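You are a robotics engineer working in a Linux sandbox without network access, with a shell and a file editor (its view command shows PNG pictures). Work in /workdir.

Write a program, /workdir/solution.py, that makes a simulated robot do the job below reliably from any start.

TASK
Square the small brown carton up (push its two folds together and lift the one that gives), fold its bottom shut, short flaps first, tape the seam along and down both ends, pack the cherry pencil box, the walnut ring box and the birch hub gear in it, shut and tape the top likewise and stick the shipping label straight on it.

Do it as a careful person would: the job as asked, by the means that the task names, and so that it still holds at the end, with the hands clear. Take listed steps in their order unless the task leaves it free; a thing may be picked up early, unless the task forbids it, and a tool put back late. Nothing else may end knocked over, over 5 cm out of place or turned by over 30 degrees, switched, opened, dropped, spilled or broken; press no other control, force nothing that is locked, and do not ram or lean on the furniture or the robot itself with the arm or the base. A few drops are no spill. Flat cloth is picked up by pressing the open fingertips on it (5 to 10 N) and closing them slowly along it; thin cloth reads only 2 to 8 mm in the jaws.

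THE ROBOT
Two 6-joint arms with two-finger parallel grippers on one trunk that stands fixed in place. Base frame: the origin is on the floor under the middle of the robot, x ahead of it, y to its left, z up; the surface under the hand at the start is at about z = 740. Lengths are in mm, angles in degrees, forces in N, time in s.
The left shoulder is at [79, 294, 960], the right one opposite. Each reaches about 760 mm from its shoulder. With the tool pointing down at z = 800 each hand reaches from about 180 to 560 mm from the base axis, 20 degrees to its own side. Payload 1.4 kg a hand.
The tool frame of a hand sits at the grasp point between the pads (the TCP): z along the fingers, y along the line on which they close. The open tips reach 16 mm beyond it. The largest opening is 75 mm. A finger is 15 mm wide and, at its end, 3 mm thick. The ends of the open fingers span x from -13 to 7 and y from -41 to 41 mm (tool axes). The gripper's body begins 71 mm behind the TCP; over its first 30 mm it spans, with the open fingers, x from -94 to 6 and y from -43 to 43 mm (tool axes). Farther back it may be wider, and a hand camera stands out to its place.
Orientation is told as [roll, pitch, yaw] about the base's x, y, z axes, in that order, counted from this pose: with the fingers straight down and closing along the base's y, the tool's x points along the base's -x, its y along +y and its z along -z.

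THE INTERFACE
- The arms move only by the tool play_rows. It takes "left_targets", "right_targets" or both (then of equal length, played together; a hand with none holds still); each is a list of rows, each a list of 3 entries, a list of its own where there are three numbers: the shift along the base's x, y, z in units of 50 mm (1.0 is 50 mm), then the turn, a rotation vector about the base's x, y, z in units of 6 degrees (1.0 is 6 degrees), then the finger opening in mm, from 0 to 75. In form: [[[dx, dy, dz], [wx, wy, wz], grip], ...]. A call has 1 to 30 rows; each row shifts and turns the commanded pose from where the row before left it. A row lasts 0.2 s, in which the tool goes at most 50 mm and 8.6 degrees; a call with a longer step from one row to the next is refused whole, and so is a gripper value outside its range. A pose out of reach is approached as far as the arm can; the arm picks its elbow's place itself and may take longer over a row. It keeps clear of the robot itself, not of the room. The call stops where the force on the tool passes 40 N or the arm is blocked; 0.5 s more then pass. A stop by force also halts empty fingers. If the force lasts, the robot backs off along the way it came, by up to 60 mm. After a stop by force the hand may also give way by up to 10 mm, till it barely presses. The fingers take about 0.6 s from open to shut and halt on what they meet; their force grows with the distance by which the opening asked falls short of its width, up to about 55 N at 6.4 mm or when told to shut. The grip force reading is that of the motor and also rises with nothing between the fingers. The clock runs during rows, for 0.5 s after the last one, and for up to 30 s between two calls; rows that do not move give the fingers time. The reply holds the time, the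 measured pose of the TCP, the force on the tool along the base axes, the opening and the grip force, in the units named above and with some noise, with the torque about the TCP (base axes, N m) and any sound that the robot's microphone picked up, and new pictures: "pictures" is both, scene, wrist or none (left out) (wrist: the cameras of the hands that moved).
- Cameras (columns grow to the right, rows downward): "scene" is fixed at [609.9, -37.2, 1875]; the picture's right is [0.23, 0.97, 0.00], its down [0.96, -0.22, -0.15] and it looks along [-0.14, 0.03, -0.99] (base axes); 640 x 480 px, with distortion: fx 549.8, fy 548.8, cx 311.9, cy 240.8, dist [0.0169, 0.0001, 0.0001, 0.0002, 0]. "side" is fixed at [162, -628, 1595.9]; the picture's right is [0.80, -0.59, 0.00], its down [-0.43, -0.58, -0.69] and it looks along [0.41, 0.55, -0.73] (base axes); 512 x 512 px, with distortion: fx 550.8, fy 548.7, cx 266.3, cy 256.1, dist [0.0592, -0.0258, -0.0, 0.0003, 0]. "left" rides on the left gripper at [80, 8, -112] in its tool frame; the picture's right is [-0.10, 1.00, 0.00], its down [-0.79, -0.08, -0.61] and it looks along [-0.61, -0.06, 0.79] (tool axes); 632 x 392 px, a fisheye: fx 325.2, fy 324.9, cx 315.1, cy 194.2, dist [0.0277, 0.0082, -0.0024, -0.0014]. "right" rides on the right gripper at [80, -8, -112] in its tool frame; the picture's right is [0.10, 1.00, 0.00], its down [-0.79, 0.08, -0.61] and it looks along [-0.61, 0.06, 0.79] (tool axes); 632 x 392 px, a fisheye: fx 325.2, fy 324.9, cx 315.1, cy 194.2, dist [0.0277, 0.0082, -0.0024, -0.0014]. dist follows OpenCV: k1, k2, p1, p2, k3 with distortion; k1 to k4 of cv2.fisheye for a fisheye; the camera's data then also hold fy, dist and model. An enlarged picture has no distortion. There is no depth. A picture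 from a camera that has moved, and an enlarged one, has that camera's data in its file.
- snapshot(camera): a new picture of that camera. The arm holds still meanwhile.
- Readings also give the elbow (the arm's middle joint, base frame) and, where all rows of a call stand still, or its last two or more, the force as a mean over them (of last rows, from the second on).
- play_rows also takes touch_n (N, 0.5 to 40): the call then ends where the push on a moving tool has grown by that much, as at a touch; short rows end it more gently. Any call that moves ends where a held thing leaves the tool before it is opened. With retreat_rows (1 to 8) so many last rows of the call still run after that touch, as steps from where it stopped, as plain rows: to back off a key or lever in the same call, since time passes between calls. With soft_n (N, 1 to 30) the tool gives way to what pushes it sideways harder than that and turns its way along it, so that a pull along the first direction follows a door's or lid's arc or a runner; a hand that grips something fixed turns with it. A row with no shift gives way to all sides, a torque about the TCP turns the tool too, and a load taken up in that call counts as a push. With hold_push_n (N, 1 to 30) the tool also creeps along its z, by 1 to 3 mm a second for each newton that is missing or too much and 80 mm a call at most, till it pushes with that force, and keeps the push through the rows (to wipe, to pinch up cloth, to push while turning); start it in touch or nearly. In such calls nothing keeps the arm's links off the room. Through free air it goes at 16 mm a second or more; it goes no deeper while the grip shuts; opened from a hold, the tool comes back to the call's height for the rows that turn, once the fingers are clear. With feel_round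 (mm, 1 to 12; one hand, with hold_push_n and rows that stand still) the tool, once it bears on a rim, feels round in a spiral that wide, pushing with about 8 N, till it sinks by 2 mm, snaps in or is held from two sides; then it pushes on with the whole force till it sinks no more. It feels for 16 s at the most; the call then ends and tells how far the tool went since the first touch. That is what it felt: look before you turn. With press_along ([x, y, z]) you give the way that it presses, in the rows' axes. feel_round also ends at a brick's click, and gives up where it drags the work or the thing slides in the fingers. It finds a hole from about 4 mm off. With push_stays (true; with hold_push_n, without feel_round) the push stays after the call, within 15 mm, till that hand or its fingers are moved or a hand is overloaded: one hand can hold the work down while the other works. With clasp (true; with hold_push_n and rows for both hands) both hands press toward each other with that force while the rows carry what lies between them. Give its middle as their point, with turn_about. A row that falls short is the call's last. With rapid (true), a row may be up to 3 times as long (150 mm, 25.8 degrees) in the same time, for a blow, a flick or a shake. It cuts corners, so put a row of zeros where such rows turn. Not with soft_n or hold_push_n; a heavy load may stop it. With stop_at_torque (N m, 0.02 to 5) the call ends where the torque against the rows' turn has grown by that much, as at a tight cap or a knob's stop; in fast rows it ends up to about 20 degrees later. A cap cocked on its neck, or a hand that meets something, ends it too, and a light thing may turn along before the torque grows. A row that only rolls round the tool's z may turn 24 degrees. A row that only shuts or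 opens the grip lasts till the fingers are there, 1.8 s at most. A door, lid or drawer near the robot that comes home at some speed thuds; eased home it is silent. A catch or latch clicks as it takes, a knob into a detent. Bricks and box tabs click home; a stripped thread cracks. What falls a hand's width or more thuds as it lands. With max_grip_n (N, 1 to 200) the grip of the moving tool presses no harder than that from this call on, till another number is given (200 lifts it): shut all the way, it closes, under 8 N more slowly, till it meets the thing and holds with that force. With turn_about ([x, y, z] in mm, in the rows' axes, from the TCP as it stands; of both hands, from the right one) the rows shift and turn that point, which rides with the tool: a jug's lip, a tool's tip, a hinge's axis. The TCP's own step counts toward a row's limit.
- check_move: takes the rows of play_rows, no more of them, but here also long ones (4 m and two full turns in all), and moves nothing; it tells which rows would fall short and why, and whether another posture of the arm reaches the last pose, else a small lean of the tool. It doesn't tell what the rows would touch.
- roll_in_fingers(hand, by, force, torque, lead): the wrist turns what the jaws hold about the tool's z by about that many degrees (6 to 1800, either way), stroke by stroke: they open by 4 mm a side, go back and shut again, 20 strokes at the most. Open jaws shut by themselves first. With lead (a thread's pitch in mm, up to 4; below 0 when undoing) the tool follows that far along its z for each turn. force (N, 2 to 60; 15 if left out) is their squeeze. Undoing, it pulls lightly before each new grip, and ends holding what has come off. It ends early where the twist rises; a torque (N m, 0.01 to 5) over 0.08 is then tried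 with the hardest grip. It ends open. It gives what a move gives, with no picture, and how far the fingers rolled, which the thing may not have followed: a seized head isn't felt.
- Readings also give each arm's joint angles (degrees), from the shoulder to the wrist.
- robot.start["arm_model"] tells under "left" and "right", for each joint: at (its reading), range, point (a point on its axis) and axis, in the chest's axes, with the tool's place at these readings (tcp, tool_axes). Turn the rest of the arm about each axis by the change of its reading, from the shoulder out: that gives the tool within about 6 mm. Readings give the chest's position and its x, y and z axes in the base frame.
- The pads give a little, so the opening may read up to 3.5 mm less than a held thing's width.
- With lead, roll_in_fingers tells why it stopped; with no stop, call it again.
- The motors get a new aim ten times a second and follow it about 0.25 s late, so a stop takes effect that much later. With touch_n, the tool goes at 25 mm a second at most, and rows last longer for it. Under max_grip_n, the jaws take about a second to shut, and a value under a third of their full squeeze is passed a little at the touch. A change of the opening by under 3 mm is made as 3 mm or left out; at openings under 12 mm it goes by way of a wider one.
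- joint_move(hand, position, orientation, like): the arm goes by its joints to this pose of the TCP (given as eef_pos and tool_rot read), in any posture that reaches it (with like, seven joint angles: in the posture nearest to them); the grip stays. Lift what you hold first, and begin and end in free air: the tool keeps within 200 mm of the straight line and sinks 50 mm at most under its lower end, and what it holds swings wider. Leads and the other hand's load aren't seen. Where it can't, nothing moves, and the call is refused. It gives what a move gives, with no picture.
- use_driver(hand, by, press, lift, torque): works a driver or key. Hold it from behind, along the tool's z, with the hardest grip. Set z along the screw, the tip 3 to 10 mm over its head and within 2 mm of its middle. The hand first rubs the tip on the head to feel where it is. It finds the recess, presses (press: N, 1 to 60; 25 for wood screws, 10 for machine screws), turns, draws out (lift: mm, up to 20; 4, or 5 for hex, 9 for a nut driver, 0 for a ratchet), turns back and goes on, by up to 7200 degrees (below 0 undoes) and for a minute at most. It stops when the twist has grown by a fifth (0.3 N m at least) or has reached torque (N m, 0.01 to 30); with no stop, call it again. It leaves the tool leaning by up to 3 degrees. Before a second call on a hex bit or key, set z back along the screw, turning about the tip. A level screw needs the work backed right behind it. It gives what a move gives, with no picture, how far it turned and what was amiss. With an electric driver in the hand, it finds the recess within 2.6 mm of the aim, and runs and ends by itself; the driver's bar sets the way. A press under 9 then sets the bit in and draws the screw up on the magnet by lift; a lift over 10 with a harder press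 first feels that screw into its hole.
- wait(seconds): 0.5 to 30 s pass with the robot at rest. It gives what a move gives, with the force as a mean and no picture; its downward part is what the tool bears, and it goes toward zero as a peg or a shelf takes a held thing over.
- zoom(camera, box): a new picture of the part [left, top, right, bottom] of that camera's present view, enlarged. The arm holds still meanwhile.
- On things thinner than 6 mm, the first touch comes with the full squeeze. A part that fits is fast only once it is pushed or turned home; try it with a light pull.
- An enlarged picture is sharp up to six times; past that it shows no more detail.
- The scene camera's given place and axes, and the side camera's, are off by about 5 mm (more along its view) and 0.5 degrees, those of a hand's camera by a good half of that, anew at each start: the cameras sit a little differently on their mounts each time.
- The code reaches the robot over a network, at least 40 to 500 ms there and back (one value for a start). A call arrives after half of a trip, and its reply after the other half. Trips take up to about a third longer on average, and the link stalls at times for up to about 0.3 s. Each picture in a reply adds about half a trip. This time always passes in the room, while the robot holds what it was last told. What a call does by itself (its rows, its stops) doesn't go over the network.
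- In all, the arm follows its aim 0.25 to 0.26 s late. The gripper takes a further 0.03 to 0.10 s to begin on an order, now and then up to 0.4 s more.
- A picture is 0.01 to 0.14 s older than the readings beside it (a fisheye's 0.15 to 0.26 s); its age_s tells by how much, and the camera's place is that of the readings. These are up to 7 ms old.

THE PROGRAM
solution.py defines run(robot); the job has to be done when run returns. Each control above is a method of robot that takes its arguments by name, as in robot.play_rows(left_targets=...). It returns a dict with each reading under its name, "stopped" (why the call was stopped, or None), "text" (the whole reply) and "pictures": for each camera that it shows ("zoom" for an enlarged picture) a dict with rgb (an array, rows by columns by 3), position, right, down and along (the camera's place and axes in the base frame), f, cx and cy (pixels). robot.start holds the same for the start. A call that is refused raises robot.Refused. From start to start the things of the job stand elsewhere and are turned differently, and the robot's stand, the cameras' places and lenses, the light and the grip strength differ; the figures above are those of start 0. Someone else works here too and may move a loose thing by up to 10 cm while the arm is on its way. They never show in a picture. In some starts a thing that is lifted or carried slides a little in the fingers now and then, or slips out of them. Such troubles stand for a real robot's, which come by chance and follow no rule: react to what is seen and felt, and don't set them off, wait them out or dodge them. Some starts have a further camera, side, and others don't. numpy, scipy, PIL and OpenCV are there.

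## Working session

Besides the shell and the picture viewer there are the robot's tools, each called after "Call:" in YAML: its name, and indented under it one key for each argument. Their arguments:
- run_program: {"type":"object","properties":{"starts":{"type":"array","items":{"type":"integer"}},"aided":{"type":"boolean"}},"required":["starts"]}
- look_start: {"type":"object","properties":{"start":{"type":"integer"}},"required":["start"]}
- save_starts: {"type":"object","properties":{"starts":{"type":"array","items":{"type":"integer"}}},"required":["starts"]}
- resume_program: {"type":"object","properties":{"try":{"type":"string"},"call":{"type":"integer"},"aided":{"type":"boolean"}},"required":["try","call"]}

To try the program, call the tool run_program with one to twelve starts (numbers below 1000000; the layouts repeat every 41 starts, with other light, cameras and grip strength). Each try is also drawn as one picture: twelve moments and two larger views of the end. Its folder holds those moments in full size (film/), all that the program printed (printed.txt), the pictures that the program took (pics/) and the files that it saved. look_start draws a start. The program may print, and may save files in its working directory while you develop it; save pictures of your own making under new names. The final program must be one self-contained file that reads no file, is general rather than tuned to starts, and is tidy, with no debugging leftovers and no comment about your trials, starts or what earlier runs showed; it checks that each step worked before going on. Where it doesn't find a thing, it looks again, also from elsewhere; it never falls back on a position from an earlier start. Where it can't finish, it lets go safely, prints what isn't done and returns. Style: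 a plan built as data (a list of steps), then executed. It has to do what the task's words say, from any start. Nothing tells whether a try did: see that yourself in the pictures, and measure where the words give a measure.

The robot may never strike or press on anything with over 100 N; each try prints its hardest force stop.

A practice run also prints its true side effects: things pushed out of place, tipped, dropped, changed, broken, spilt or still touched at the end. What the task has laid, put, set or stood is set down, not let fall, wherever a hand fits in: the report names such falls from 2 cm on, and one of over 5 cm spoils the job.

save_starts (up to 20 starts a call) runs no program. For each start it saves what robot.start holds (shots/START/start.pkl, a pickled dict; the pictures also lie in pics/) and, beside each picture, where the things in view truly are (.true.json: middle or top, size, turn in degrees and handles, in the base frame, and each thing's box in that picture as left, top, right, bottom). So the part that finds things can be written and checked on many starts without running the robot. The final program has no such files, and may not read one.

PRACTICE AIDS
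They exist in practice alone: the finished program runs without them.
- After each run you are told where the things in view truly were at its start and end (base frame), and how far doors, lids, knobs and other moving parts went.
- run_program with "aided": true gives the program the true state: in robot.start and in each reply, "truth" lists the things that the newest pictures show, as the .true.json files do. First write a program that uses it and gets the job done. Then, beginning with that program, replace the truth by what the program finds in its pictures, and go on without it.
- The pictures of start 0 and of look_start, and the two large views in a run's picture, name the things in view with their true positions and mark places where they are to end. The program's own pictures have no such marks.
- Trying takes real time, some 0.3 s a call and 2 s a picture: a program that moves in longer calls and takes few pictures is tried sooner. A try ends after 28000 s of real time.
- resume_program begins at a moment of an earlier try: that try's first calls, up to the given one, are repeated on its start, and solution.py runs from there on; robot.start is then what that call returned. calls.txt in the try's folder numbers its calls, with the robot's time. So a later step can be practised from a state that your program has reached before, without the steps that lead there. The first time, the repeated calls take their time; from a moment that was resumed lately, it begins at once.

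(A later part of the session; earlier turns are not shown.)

View /workdir/dev/t.png

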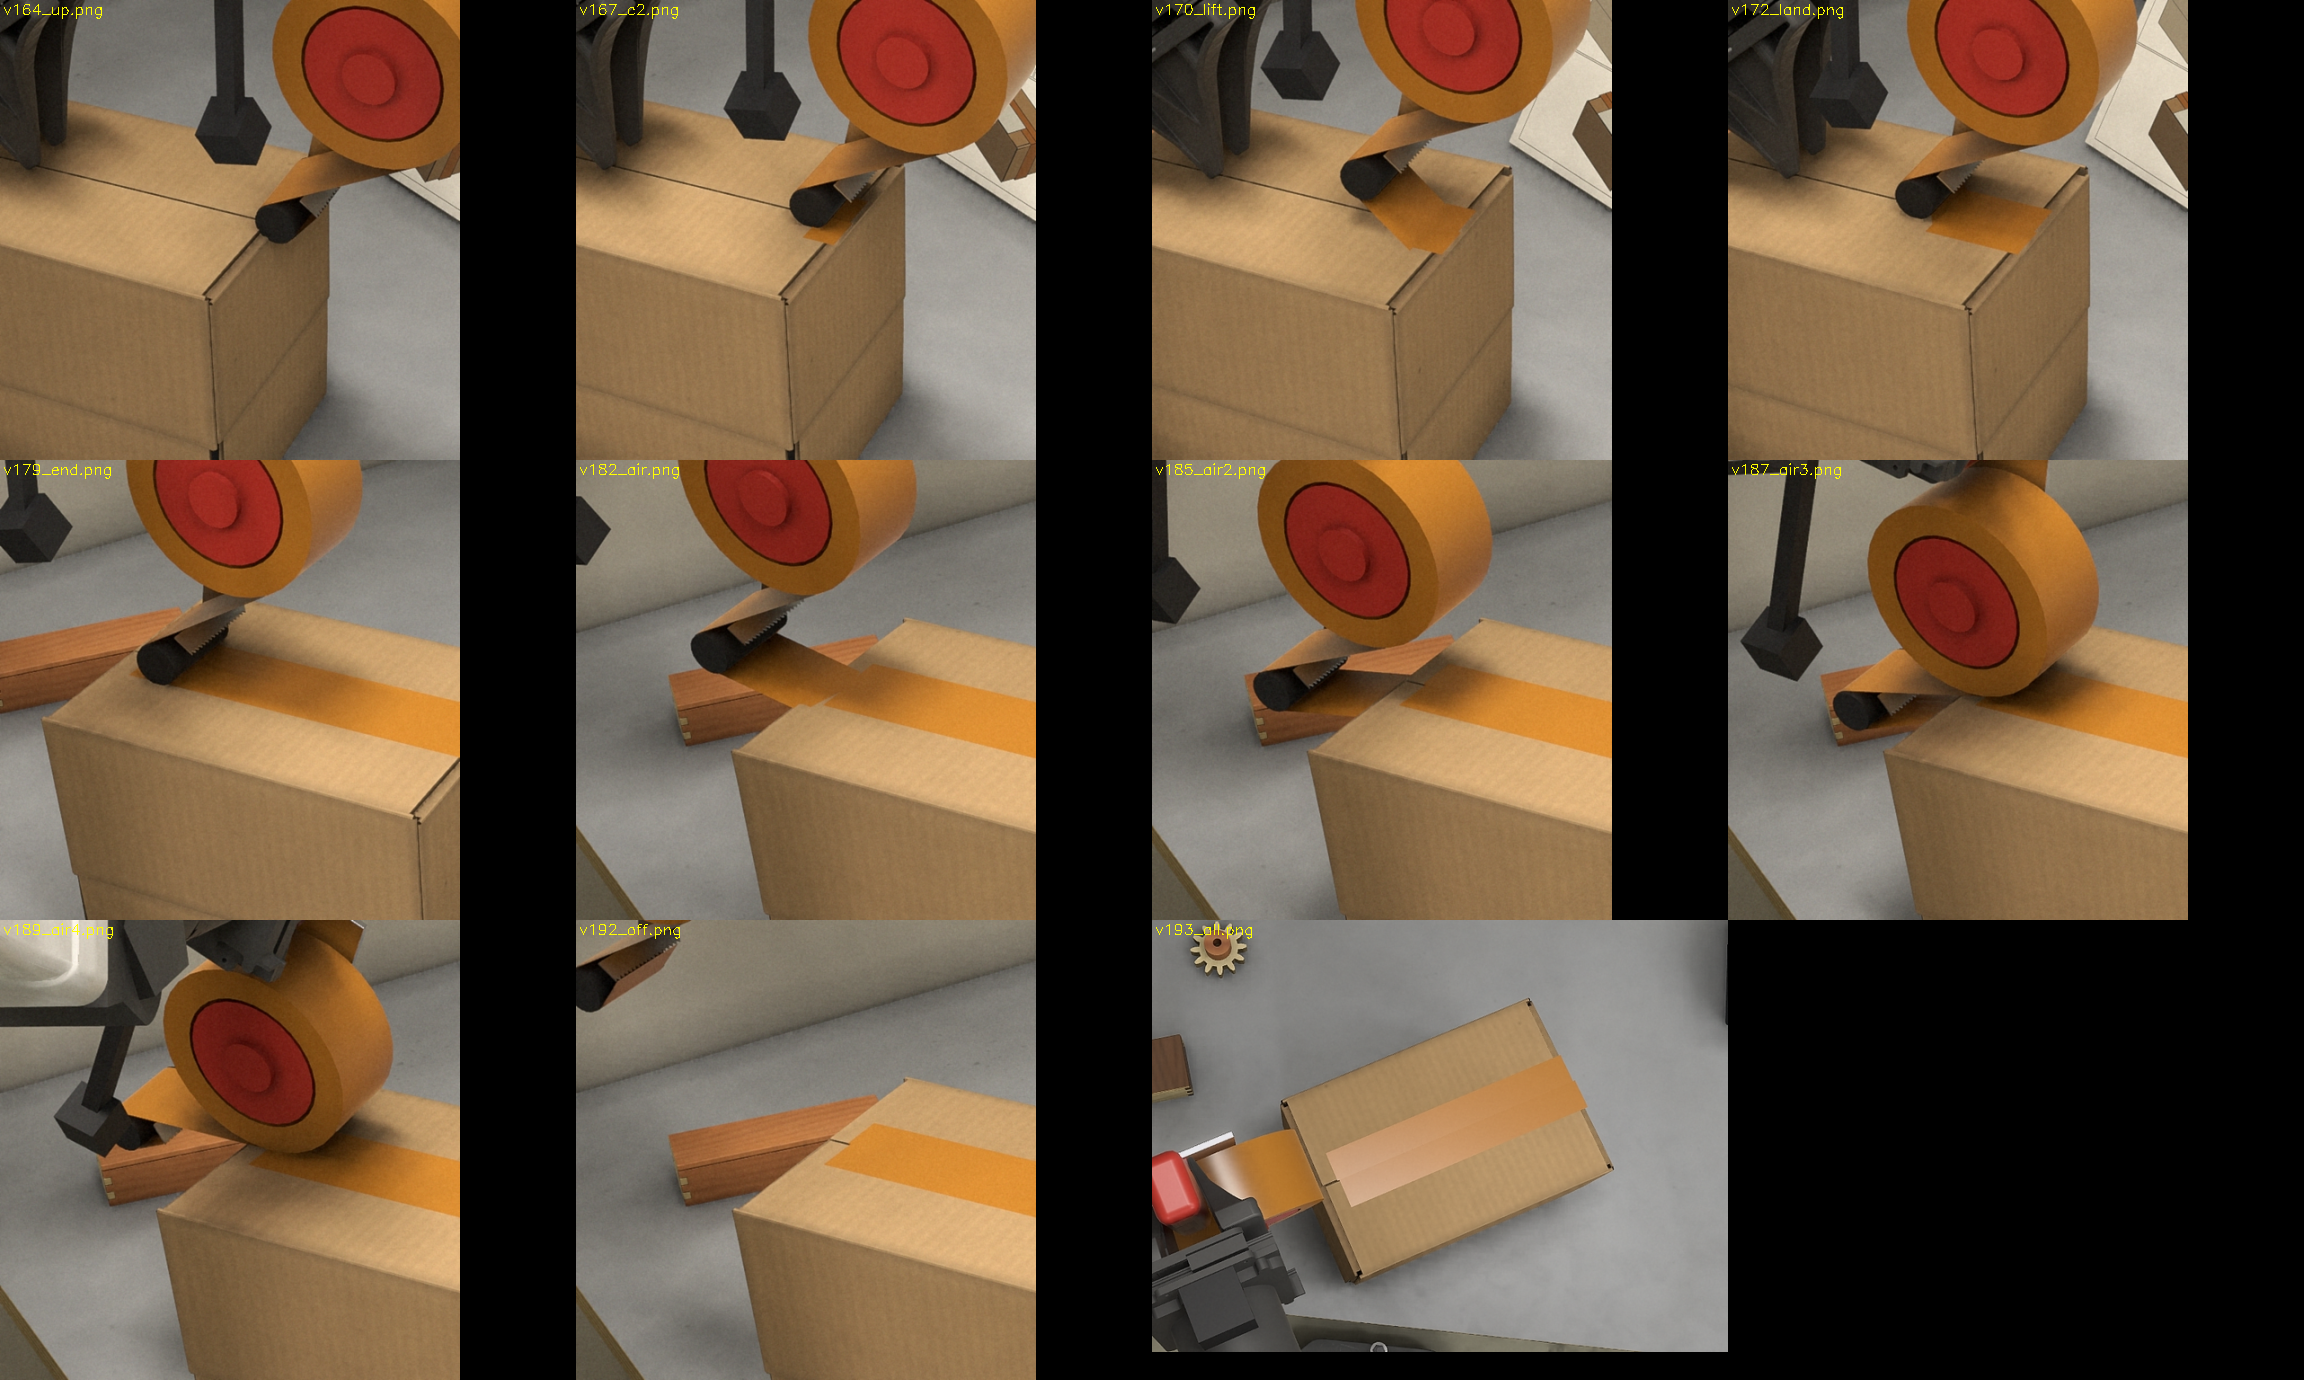

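```bash
cd /workdir && ls && wc -l src/*.py dev/*.py
```

```text
__pycache__
dev
pics
runs
shots
solution.py
src
start0
   177 src/a_geom.py
    25 src/a_solid.py
   246 src/b_rig.py
   301 src/c_view.py
    63 src/d_box.py
    82 src/e_job.py
   101 src/f_form.py
   139 src/g_flaps.py
    53 src/h_tape.py
   186 dev/L.py
    15 dev/cal1.py
    33 dev/cal2.py
     7 dev/cal3.py
    36 dev/cal4.py
    15 dev/cal5.py
     8 dev/cal6.py
    11 dev/core.py
    18 dev/dry.py
    16 dev/e.py
    15 dev/f1.py
    92 dev/harness.py
     7 dev/k.py
    32 dev/kin.py
    13 dev/lay.py
    17 dev/lay2.py
   103 dev/lib0.py
   186 dev/lib1.py
    16 dev/mont.py
    71 dev/old_steps.py
    44 dev/q.py
    21 dev/rect.py
    26 dev/s1.py
    17 dev/s2.py
     9 dev/s3.py
    38 dev/s4.py
    11 dev/s5.py
    24 dev/s6.py
    11 dev/s7.py
    17 dev/s8.py
    21 dev/s9.py
  2323 total
```

```bash
cd /workdir && cat src/a_geom.py src/a_solid.py src/b_rig.py
```

```text
import copy
import itertools
import time

import cv2
import numpy as np
from scipy import ndimage, optimize
from scipy.spatial.transform import Rotation

# ----------------------------------------------------------------------------- geometry

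HANDS = LEFT, RIGHT = 'left', 'right'
SIDE = {LEFT: 1, RIGHT: -1}
OTHER = {LEFT: RIGHT, RIGHT: LEFT}
X, Y, Z = np.eye(3)
DOWN = np.diag([-1.0, 1.0, -1.0])
LEVEL, STILL = X + Y, np.zeros(3)
TABLE = 740.0


def vec(*x):
    return np.array(x, float)


def sin(a):
    return np.sin(np.radians(a))


def cos(a):
    return np.cos(np.radians(a))


def tan(a):
    return np.tan(np.radians(a))


def atan2(y, x):
    return np.degrees(np.arctan2(y, x))


def wrap(a, period=360):
    return (a + period / 2) % period - period / 2


def norm(v):
    return np.linalg.norm(v, axis=-1)


def unit(v):
    return np.asarray(v, float) / norm(v)[..., None]


def turn(v):
    """Rotation matrix of a rotation vector in degrees."""
    return Rotation.from_rotvec(v, degrees=True).as_matrix()


def turn_of(R):
    return Rotation.from_matrix(R).as_rotvec(degrees=True)


def heading(yaw):
    return np.stack([cos(yaw), sin(yaw), 0 * sin(yaw)], -1)


def yaw_of(v):
    return atan2(v[1], v[0])


def aim(z, x):
    """Tool axes with the fingers along z and the camera toward x."""
    z = unit(z)
    x = unit(x - z * (x * z).sum(-1, keepdims=True))
    return np.stack([x, np.cross(z, x), z], -1)


def tool(yaw, lean=0, roll=0):
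    """Fingers down, leant toward the heading yaw, then rolled about themselves."""
    return turn(yaw * Z) @ turn(-lean * Y) @ DOWN @ turn(roll * Z)


# ----------------------------------------------------------------------------- the arms

TIP = vec(-3, 0, 16)
UPPER, FORE, FORE_BEND, WRIST, HAND, OFFSET = 264.0, 252.24, 13.76, 74.0, 166.3, 44.0
LIMITS = np.array([[-148, 173], [-88, 118], [20, 175], [-88, 88], [2, 178], [-118, 118]])


def inverse(hand, p, R):
    """Joint angles for TCP poses (any leading shape); the elbow reads straight where out of reach."""
    s = SIDE[hand]
    x, z = R[..., 0], R[..., 2]
    w = p - HAND * z - OFFSET * x - vec(60, 300 * s, 960)
    az = atan2(w[..., 1], w[..., 0])
    pitch = atan2(-z[..., 2], z[..., 0] * cos(az) + z[..., 1] * sin(az))
    out = np.hypot(w[..., 0], w[..., 1]) - 20 - WRIST * cos(pitch)
    up = w[..., 2] + WRIST * sin(pitch)
    c = (out ** 2 + up ** 2 - UPPER ** 2 - FORE ** 2) / (2 * UPPER * FORE)
    bend = np.degrees(np.arccos(np.clip(c, -1, 1)))
    q2 = atan2(out, up) - atan2(FORE * sin(bend), UPPER + FORE * cos(bend))
    q3 = bend + FORE_BEND - 50 * np.maximum(c - 1, 0)
    q5 = 90 + s * np.degrees(np.arcsin(np.clip(z[..., 1] * cos(az) - z[..., 0] * sin(az), -1, 1)))
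    n = np.stack([sin(pitch) * cos(az), sin(pitch) * sin(az), cos(pitch)], -1)
    q6 = -s * atan2((x * np.cross(n, z)).sum(-1), -(x * n).sum(-1))
    return np.stack([-s * az, q2, q3, wrap(pitch - q2 - q3 + 90), q5, q6], -1)


def forward(hand, q):
    """TCP, tool axes, and a point on each joint's axis with that axis."""
    s = SIDE[hand]
    q = np.asarray(q, float)[..., None]
    q1, q2, q3, q4, q5, q6 = (q[..., k, :] for k in range(6))
    out = cos(q1) * X - s * sin(q1) * Y
    side = np.cross(Z, out)
    pitch = q2 + q3 + q4 - 90
    link, n = cos(pitch) * out - sin(pitch) * Z, sin(pitch) * out + cos(pitch) * Z
    base = vec(60, 300 * s, 960) + 0 * out
    shoulder = base + 20 * out
    elbow = shoulder + UPPER * (sin(q2) * out + cos(q2) * Z)
    wrist = elbow + FORE * (sin(q2 + q3 - FORE_BEND) * out + cos(q2 + q3 - FORE_BEND) * Z)
    centre = wrist + WRIST * link
    z = sin(q5) * link - s * cos(q5) * side
    x = -cos(q6) * n - s * sin(q6) * np.cross(n, z)
    return (centre + HAND * z + OFFSET * x, np.stack([x, np.cross(z, x), z], -1),
            np.stack([base, shoulder, elbow, wrist, centre, centre], -2),
            np.stack([-s * Z + 0 * out, side, side, side, s * n, -s * z], -2))


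def leeway(q):
    """Degrees left to the nearest joint limit."""
    return np.minimum(q - LIMITS[:, 0], LIMITS[:, 1] - q).min(-1)


def hand_balls(hand, opening):
    """Balls (x, y, z, radius) in tool axes that cover the gripper and its camera."""
    finger = [(-3, 2, 10, 6), (-8, 4, -8, 11), (-12, 7, -32, 17), (-38, 7, -45, 14),
              (-12, 9, -58, 18), (-44, 9, -60, 16), (-74, 9, -62, 13)]
    balls = [(x, s * (y + opening / 2), z, r) for x, y, z, r in finger for s in (-1, 1)]
    balls += [(x, y, -86, 17) for x in (-79, -44, -9) for y in (-28, 0, 28)]
    balls += [(-44, 0, -118, 31), (-44, 0, -145, 33), (-44, 0, -170, 42)]
    balls += [(x, 8 * SIDE[hand], -120, r) for x, r in ((10, 8), (35, 8), (58, 8), (86, 19))]
    return np.array(balls, float)


def placed(balls, p, R):
    centres = p[..., None, :] + balls[:, :3] @ np.swapaxes(R, -1, -2)
    return np.concatenate([centres, np.broadcast_to(balls[:, 3:], centres.shape[:-1] + (1,))], -1)


def arm_balls(hand, q, opening=0):
    """Balls in the base frame that cover the hand, the wrist and the forearm."""
    p, R, P, _ = forward(hand, q)
    links = [(P[..., 3, :], 48), ((P[..., 3, :] + P[..., 4, :]) / 2, 48)]
    links += [(P[..., 2, :] * (1 - t) + P[..., 3, :] * t, 34) for t in (0, .25, .5, .75)]
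    links = np.stack([np.concatenate([c, np.full(c.shape[:-1] + (1,), r)], -1) for c, r in links], -2)
    return np.concatenate([placed(hand_balls(hand, opening), p, R), links], -2)


def gap_to_box(balls, low, high, origin=np.zeros(3), axes=np.eye(3)):
    p = (balls[..., :3] - origin) @ axes
    d = np.maximum(np.asarray(low) - p, p - np.asarray(high))
    return (norm(np.maximum(d, 0)) + np.minimum(d.max(-1), 0) - balls[..., 3]).min(-1)


def gap_between(a, b):
    d = norm(a[..., :, None, :3] - b[..., None, :, :3]) - a[..., :, None, 3] - b[..., None, :, 3]
    return d.min((-1, -2))


def gap_to_trunk(balls):
    gap = gap_to_box(balls, (-80, -440, 790), (163, 440, 850))
    for x, y, r in ((-45, 0, 30), (60, 300, 60), (60, -300, 60)):
        top = np.inf if y == 0 else 1000
        d = np.hypot(np.hypot(balls[..., 0] - x, balls[..., 1] - y), np.maximum(balls[..., 2] - top, 0))
        gap = np.minimum(gap, (d - r - balls[..., 3]).min(-1))
    return gap



class Block:
    """A cuboid: its middle, its size and its axes."""

    def __init__(self, c, size, axes=np.eye(3)):
        self.c, self.half, self.axes = np.asarray(c, float), np.asarray(size, float) / 2, axes

    def points(self, local):
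        """Base-frame points from coordinates that run from -1 to 1."""
        return self.c + (local * self.half) @ self.axes.T

    def gap(self, balls):
        return gap_to_box(balls, -self.half, self.half, self.c, self.axes)

    def depth(self, eye, rays):
        """How far along each ray the block begins; infinite where the ray misses it."""
        with np.errstate(divide='ignore', invalid='ignore'):
            ends = (np.array([-self.half, self.half])[:, None] - (eye - self.c) @ self.axes) / (rays @ self.axes)
        near, far = ends.min(0).max(-1), ends.max(0).min(-1)
        return np.where((near < far) & (far > 0), near, np.inf)


def lying(x, y, yaw, size, foot=TABLE):
    return Block((x, y, foot + size[2] / 2), size, turn(yaw * Z))
# ----------------------------------------------------------------------------- motion

STICTION = vec(0.37, 1.5, 0.95, 1.1, 0.95, 0.7)     # degrees by which a joint trails its command
SAG = vec(0, 0, -0.4, 0, 0, 0)
STIFFNESS = vec(80, 80, 80, 10, 10, 10)             # N m per radian
FLEX = vec(0.05, 0.05, 0.05, 1.0, 0.9, 1.0)         # degrees per N m that the motors do not read
PLAY = vec(0.12, 0.1, 0, 0.5, 0.62, 0.73)           # degrees of backlash to either side
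RATES = vec(1.6, 1.3, 1.0, 0.9, 0.9, 0.6)           # how much of the tool's speed each joint takes up


class Fault(Exception):
    """A step did not work out."""


class At:
    """A waypoint: the arm's working point at p, tool axes R, the opening, and the force and moment to exert."""

    def __init__(self, p=None, R=None, grip=None, push=None, twist=(0, 0, 0)):
        self.p, self.R, self.grip = p, R, grip
        self.push = push if push is None or len(push) == 6 else np.r_[push, twist]

    def after(self, last):
        return At(*(old if new is None else new for new, old in
                    zip((self.p, self.R, self.grip, self.push), (last.p, last.R, last.grip, last.push))))

    def toward(self, end, t):
        return At(self.p + t * (end.p - self.p), turn(t * turn_of(end.R @ self.R.T)) @ self.R,
                  end.grip, self.push + t * (end.push - self.push))


class Arm:
    """One arm: what it reads, where it truly is, and the command that gets its soft joints to a waypoint.

    Its error holds joint offsets, passing joint offsets, a shift of its foot, a shift of its hand
    and a turn of its camera; the pictures tell what they are."""

    DOUBT = np.r_[1.2, 0.8, 0.8, 2, 2, 2, 0.15, 0.15, 0.15, 0.4, 0.4, 0.4, [4] * 6, [0.3] * 3]

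    def __init__(self, name, reply):
        self.name, self.point, self.load, self.cargo = name, TIP, None, None
        self.error = np.zeros(21)
        self.read(reply)
        self.grip = min(75.0, self.width)
        self.resync()

    def read(self, reply):
        R = Rotation.from_euler('xyz', reply[self.name + '_tool_rot'], degrees=True).as_matrix() @ DOWN
        self.reading = np.array(reply[self.name + '_eef_pos'], float), R
        self.width = reply[self.name + '_width']
        self.force = np.array(reply[self.name + '_contact_force'], float)

    def resync(self):
        self.sent, self.lag, self.trim = self.reading, np.zeros(6), np.zeros(6)
        self.give = FLEX * self.torques(inverse(self.name, *self.reading), np.zeros(6))[0]
        self.q, self.push = self.angles(), np.zeros(6)

    def angles(self, error=None):
        error = self.error if error is None else error
        return inverse(self.name, *self.reading) + error[:6] + error[6:12] + self.give

    def pose(self, q=None, error=None):
        """The true TCP and tool axes, as the arm stands or at other joint angles."""
        error = self.error if error is None else error
        tcp, R = forward(self.name, self.angles(error) if q is None else q)[:2]
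        return tcp + error[12:15] + R @ error[15:18], R

    def at(self, q, push=(0, 0, 0)):
        tcp, R = self.pose(q)
        return At(tcp + R @ self.point, R, self.grip, push)

    @property
    def now(self):
        return self.at(self.angles(), self.push)

    @property
    def goal(self):
        return self.at(self.q, self.push)

    def joints(self, at):
        return inverse(self.name, at.p - at.R @ (self.point + self.error[15:18]) - self.error[12:15], at.R)

    def leeway(self, at):
        return leeway(self.joints(at) - self.error[:6])

    def balls(self):
        balls = arm_balls(self.name, self.q, self.grip)
        return balls if self.cargo is None else np.vstack([balls, placed(self.cargo, *self.pose(self.q))])

    def torques(self, q, push):
        """What the arm's own weight puts on each joint, and what each exerts for the load and the push."""
        tcp, R, origins, axes = forward(self.name, q)

        def moment(force, p):
            return np.cross(axes, p - origins) @ force / 1000

        own = moment(-8 * Z, tcp + R @ vec(-35, 0, -105)) + moment(-4 * Z, origins[4]) * (np.arange(6) < 4)
        exerted = moment(push[:3], tcp + R @ self.point) + axes @ push[3:]
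        if self.load:
            exerted += moment(self.load[0] * Z, tcp + R @ self.load[1])
        return own, exerted

    def command(self, at):
        """The pose to command so that the arm arrives at this waypoint and exerts its push."""
        q = self.joints(at)
        self.lag = np.clip(self.lag + 8 * (q - self.q), -STICTION, STICTION)
        own, exerted = self.torques(q, at.push)
        self.give = FLEX * (own - exerted) - PLAY * np.clip(self.lag / STICTION + exerted / 0.2, -1, 1)
        self.q, self.grip, self.push = q, at.grip, at.push
        q = q - self.error[:6] - self.error[6:12] - self.give + self.lag + self.trim + SAG + np.degrees(exerted / STIFFNESS)
        return forward(self.name, np.clip(q, LIMITS[:, 0], LIMITS[:, 1]))[:2]

    def believe(self, error):
        self.q = self.q + (error - self.error)[:12].reshape(2, 6).sum(0)
        self.error = error


class Rig:
    """Both arms and the cameras."""

    def __init__(self, robot):
        self.robot, self.reply = robot, robot.start
        self.arms = {hand: Arm(hand, robot.start) for hand in HANDS}
        self.left, self.right = self.arms[LEFT], self.arms[RIGHT]

    def call(self, control, **arguments):
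        try:
            self.reply = getattr(self.robot, control)(**arguments)
        except self.robot.Refused as refusal:
            raise Fault(f'{control} was refused: {refusal}')
        for arm in self.arms.values():
            if arm.name + '_eef_pos' in self.reply:
                arm.read(self.reply)
        return self.reply

    def move(self, speed=30, spin=6, rows=1, pictures='none', **arguments):
        """Straight moves through waypoints, given by hand name; two hands keep step leg by leg."""
        legs = {hand: arguments.pop(hand) for hand in HANDS if hand in arguments}
        legs = {hand: leg if isinstance(leg, list) else [leg] for hand, leg in legs.items()}
        last = {hand: self.arms[hand].goal for hand in legs}
        paths = {hand: [] for hand in legs}
        for k in range(max(map(len, legs.values()))):
            ends = {hand: (leg[k] if k < len(leg) else At()).after(last[hand]) for hand, leg in legs.items()}
            n = int(np.ceil(max(max(rows, norm(ends[hand].p - last[hand].p) / speed,
                                    norm(turn_of(ends[hand].R @ last[hand].R.T)) / spin) for hand in legs)))
            for hand in legs:
                paths[hand] += [last[hand].toward(ends[hand], (i + 1) / n) for i in range(n)]
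            last = ends
        return self.play(paths, pictures, **arguments)

    def play(self, paths, pictures='none', **arguments):
        """Plays one waypoint a row. A stop by force is a fault unless a touch was asked for."""
        for hand, path in paths.items():
            if min(map(self.arms[hand].leeway, path)) < -3:
                raise Fault(f'the {hand} arm cannot reach there')
        targets = {hand: [] for hand in paths}
        for hand in paths:
            self.arms[hand].q = self.arms[hand].angles()
        for points in zip(*paths.values()):
            steps = {}
            for hand, at in zip(paths, points):
                arm = self.arms[hand]
                (p0, R0), arm.sent = arm.sent, arm.command(at)
                steps[hand] = arm.sent[0] - p0, turn_of(arm.sent[1] @ R0.T)
            n = int(max(max(norm(shift) / 49, norm(w) / 8.5) for shift, w in steps.values())) + 1
            for hand, (shift, w) in steps.items():
                targets[hand] += [[(shift / 50 / n).tolist(), (w / 6 / n).tolist(), float(self.arms[hand].grip)]] * n
        count = len(next(iter(targets.values())))
        for k in range(0, count, 30):
            reply = self.call('play_rows', pictures=pictures if k + 30 >= count else 'none', **arguments,
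                              **{hand + '_targets': rows[k:k + 30] for hand, rows in targets.items()})
            if reply['stopped'] or 'out of reach' in reply['text']:
                for hand in paths:
                    self.arms[hand].resync()
                if 'touch_n' not in arguments:
                    raise Fault(f"the move was cut short: {reply['stopped'] or 'out of reach'}")
                break
        return reply

    def settle(self, *hands, within=2.0):
        """Works off what friction and sag have left of the last move, for hands that touch nothing."""
        for _ in range(3):
            off = [self.arms[hand] for hand in hands if norm(self.arms[hand].now.p - self.arms[hand].goal.p) > within]
            for arm in off:
                short = arm.q - arm.angles()
                arm.trim = np.clip(arm.trim + np.where(short * arm.lag > 0, short, 0), -5, 5)
            if off:
                self.move(**{arm.name: At() for arm in off})

    def glide(self, spin=8, **corners):
        """Moves by the joints, through the given joint angles."""
        paths = {}
        for hand, (qs, grip) in corners.items():
            arm = self.arms[hand]
            paths[hand] = [At(grip=grip).after(arm.at(q)) for q in joint_path([arm.q, *qs], spin)]
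        n = max(map(len, paths.values()))
        return self.play({hand: path + path[-1:] * (n - len(path)) for hand, path in paths.items()})

    def gap(self, hand, q, opening, blocks):
        """How far the arm, and what it carries, is from everything else at these joint angles."""
        arm = self.arms[hand]
        balls = arm_balls(hand, q, opening)
        if arm.cargo is not None:
            balls = np.concatenate([balls, placed(arm.cargo, *forward(hand, q)[:2])], -2)
        gaps = [(balls[..., 2] - balls[..., 3]).min(-1) - TABLE, gap_to_trunk(balls),
                gap_between(balls, self.arms[OTHER[hand]].balls())] + [block.gap(balls) for block in blocks]
        return np.min(gaps, 0)

    def route(self, hand, end, opening, blocks, margin=30):
        """Joint angles to pass through, so as to reach the end with room to spare."""
        start = self.arms[hand].q
        ends = self.gap(hand, np.array([start, end]), opening, blocks)
        random = np.random.default_rng(0)
        routes = [[start, end]]
        for wide in np.linspace(0.15, 1, 400):
            hub = (start + end) / 2 + wide * (random.normal(size=6) * (25, 20, 25, 30, 25, 30) + (-10, -25, -20, 15, 0, 0))
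            a, b = random.uniform(0.4, 1, 2)
            vias = [q + t * (hub - (start + end) / 2) + t * random.uniform() * ((start + end) / 2 - q)
                    for q, t in ((start, a), (end, b))]
            routes.append([start, *np.clip(vias, LIMITS[:, 0] + 8, LIMITS[:, 1] - 8), end])
        best, spare = None, -np.inf
        for route in sorted(routes, key=lambda r: np.abs(np.diff(r, axis=0) * RATES).max(1).sum()):
            q = joint_path(route, 5)
            need = np.minimum(margin, np.minimum(ends[0] + 0.5 * np.abs((q - start) * RATES).max(1),
                                                 ends[1] + 0.5 * np.abs((q - end) * RATES).max(1)) - 3)
            left = (self.gap(hand, q, opening, blocks) - need).min()
            if left > spare:
                best, spare = route[1:], left
            if left >= 0:
                break
        if spare < -margin / 2:
            raise Fault(f'the {hand} arm finds no free way')
        return best

    def travel(self, hand, to, blocks=(), spin=8):
        """Through free air to a waypoint, or to joint angles."""
        arm = self.arms[hand]
        end, grip = (arm.joints(to), arm.grip if to.grip is None else to.grip) if isinstance(to, At) else (to, arm.grip)
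        self.eyes.forget(hand)
        arm.trim = np.zeros(6)
        return self.glide(spin, **{hand: (self.route(hand, end, max(grip, arm.grip), blocks), grip)})


def joint_path(corners, step):
    return np.vstack([np.linspace(a, b, int(np.abs((b - a) * RATES).max() / step) + 2)[1:]
                      for a, b in zip(corners, corners[1:])])
```

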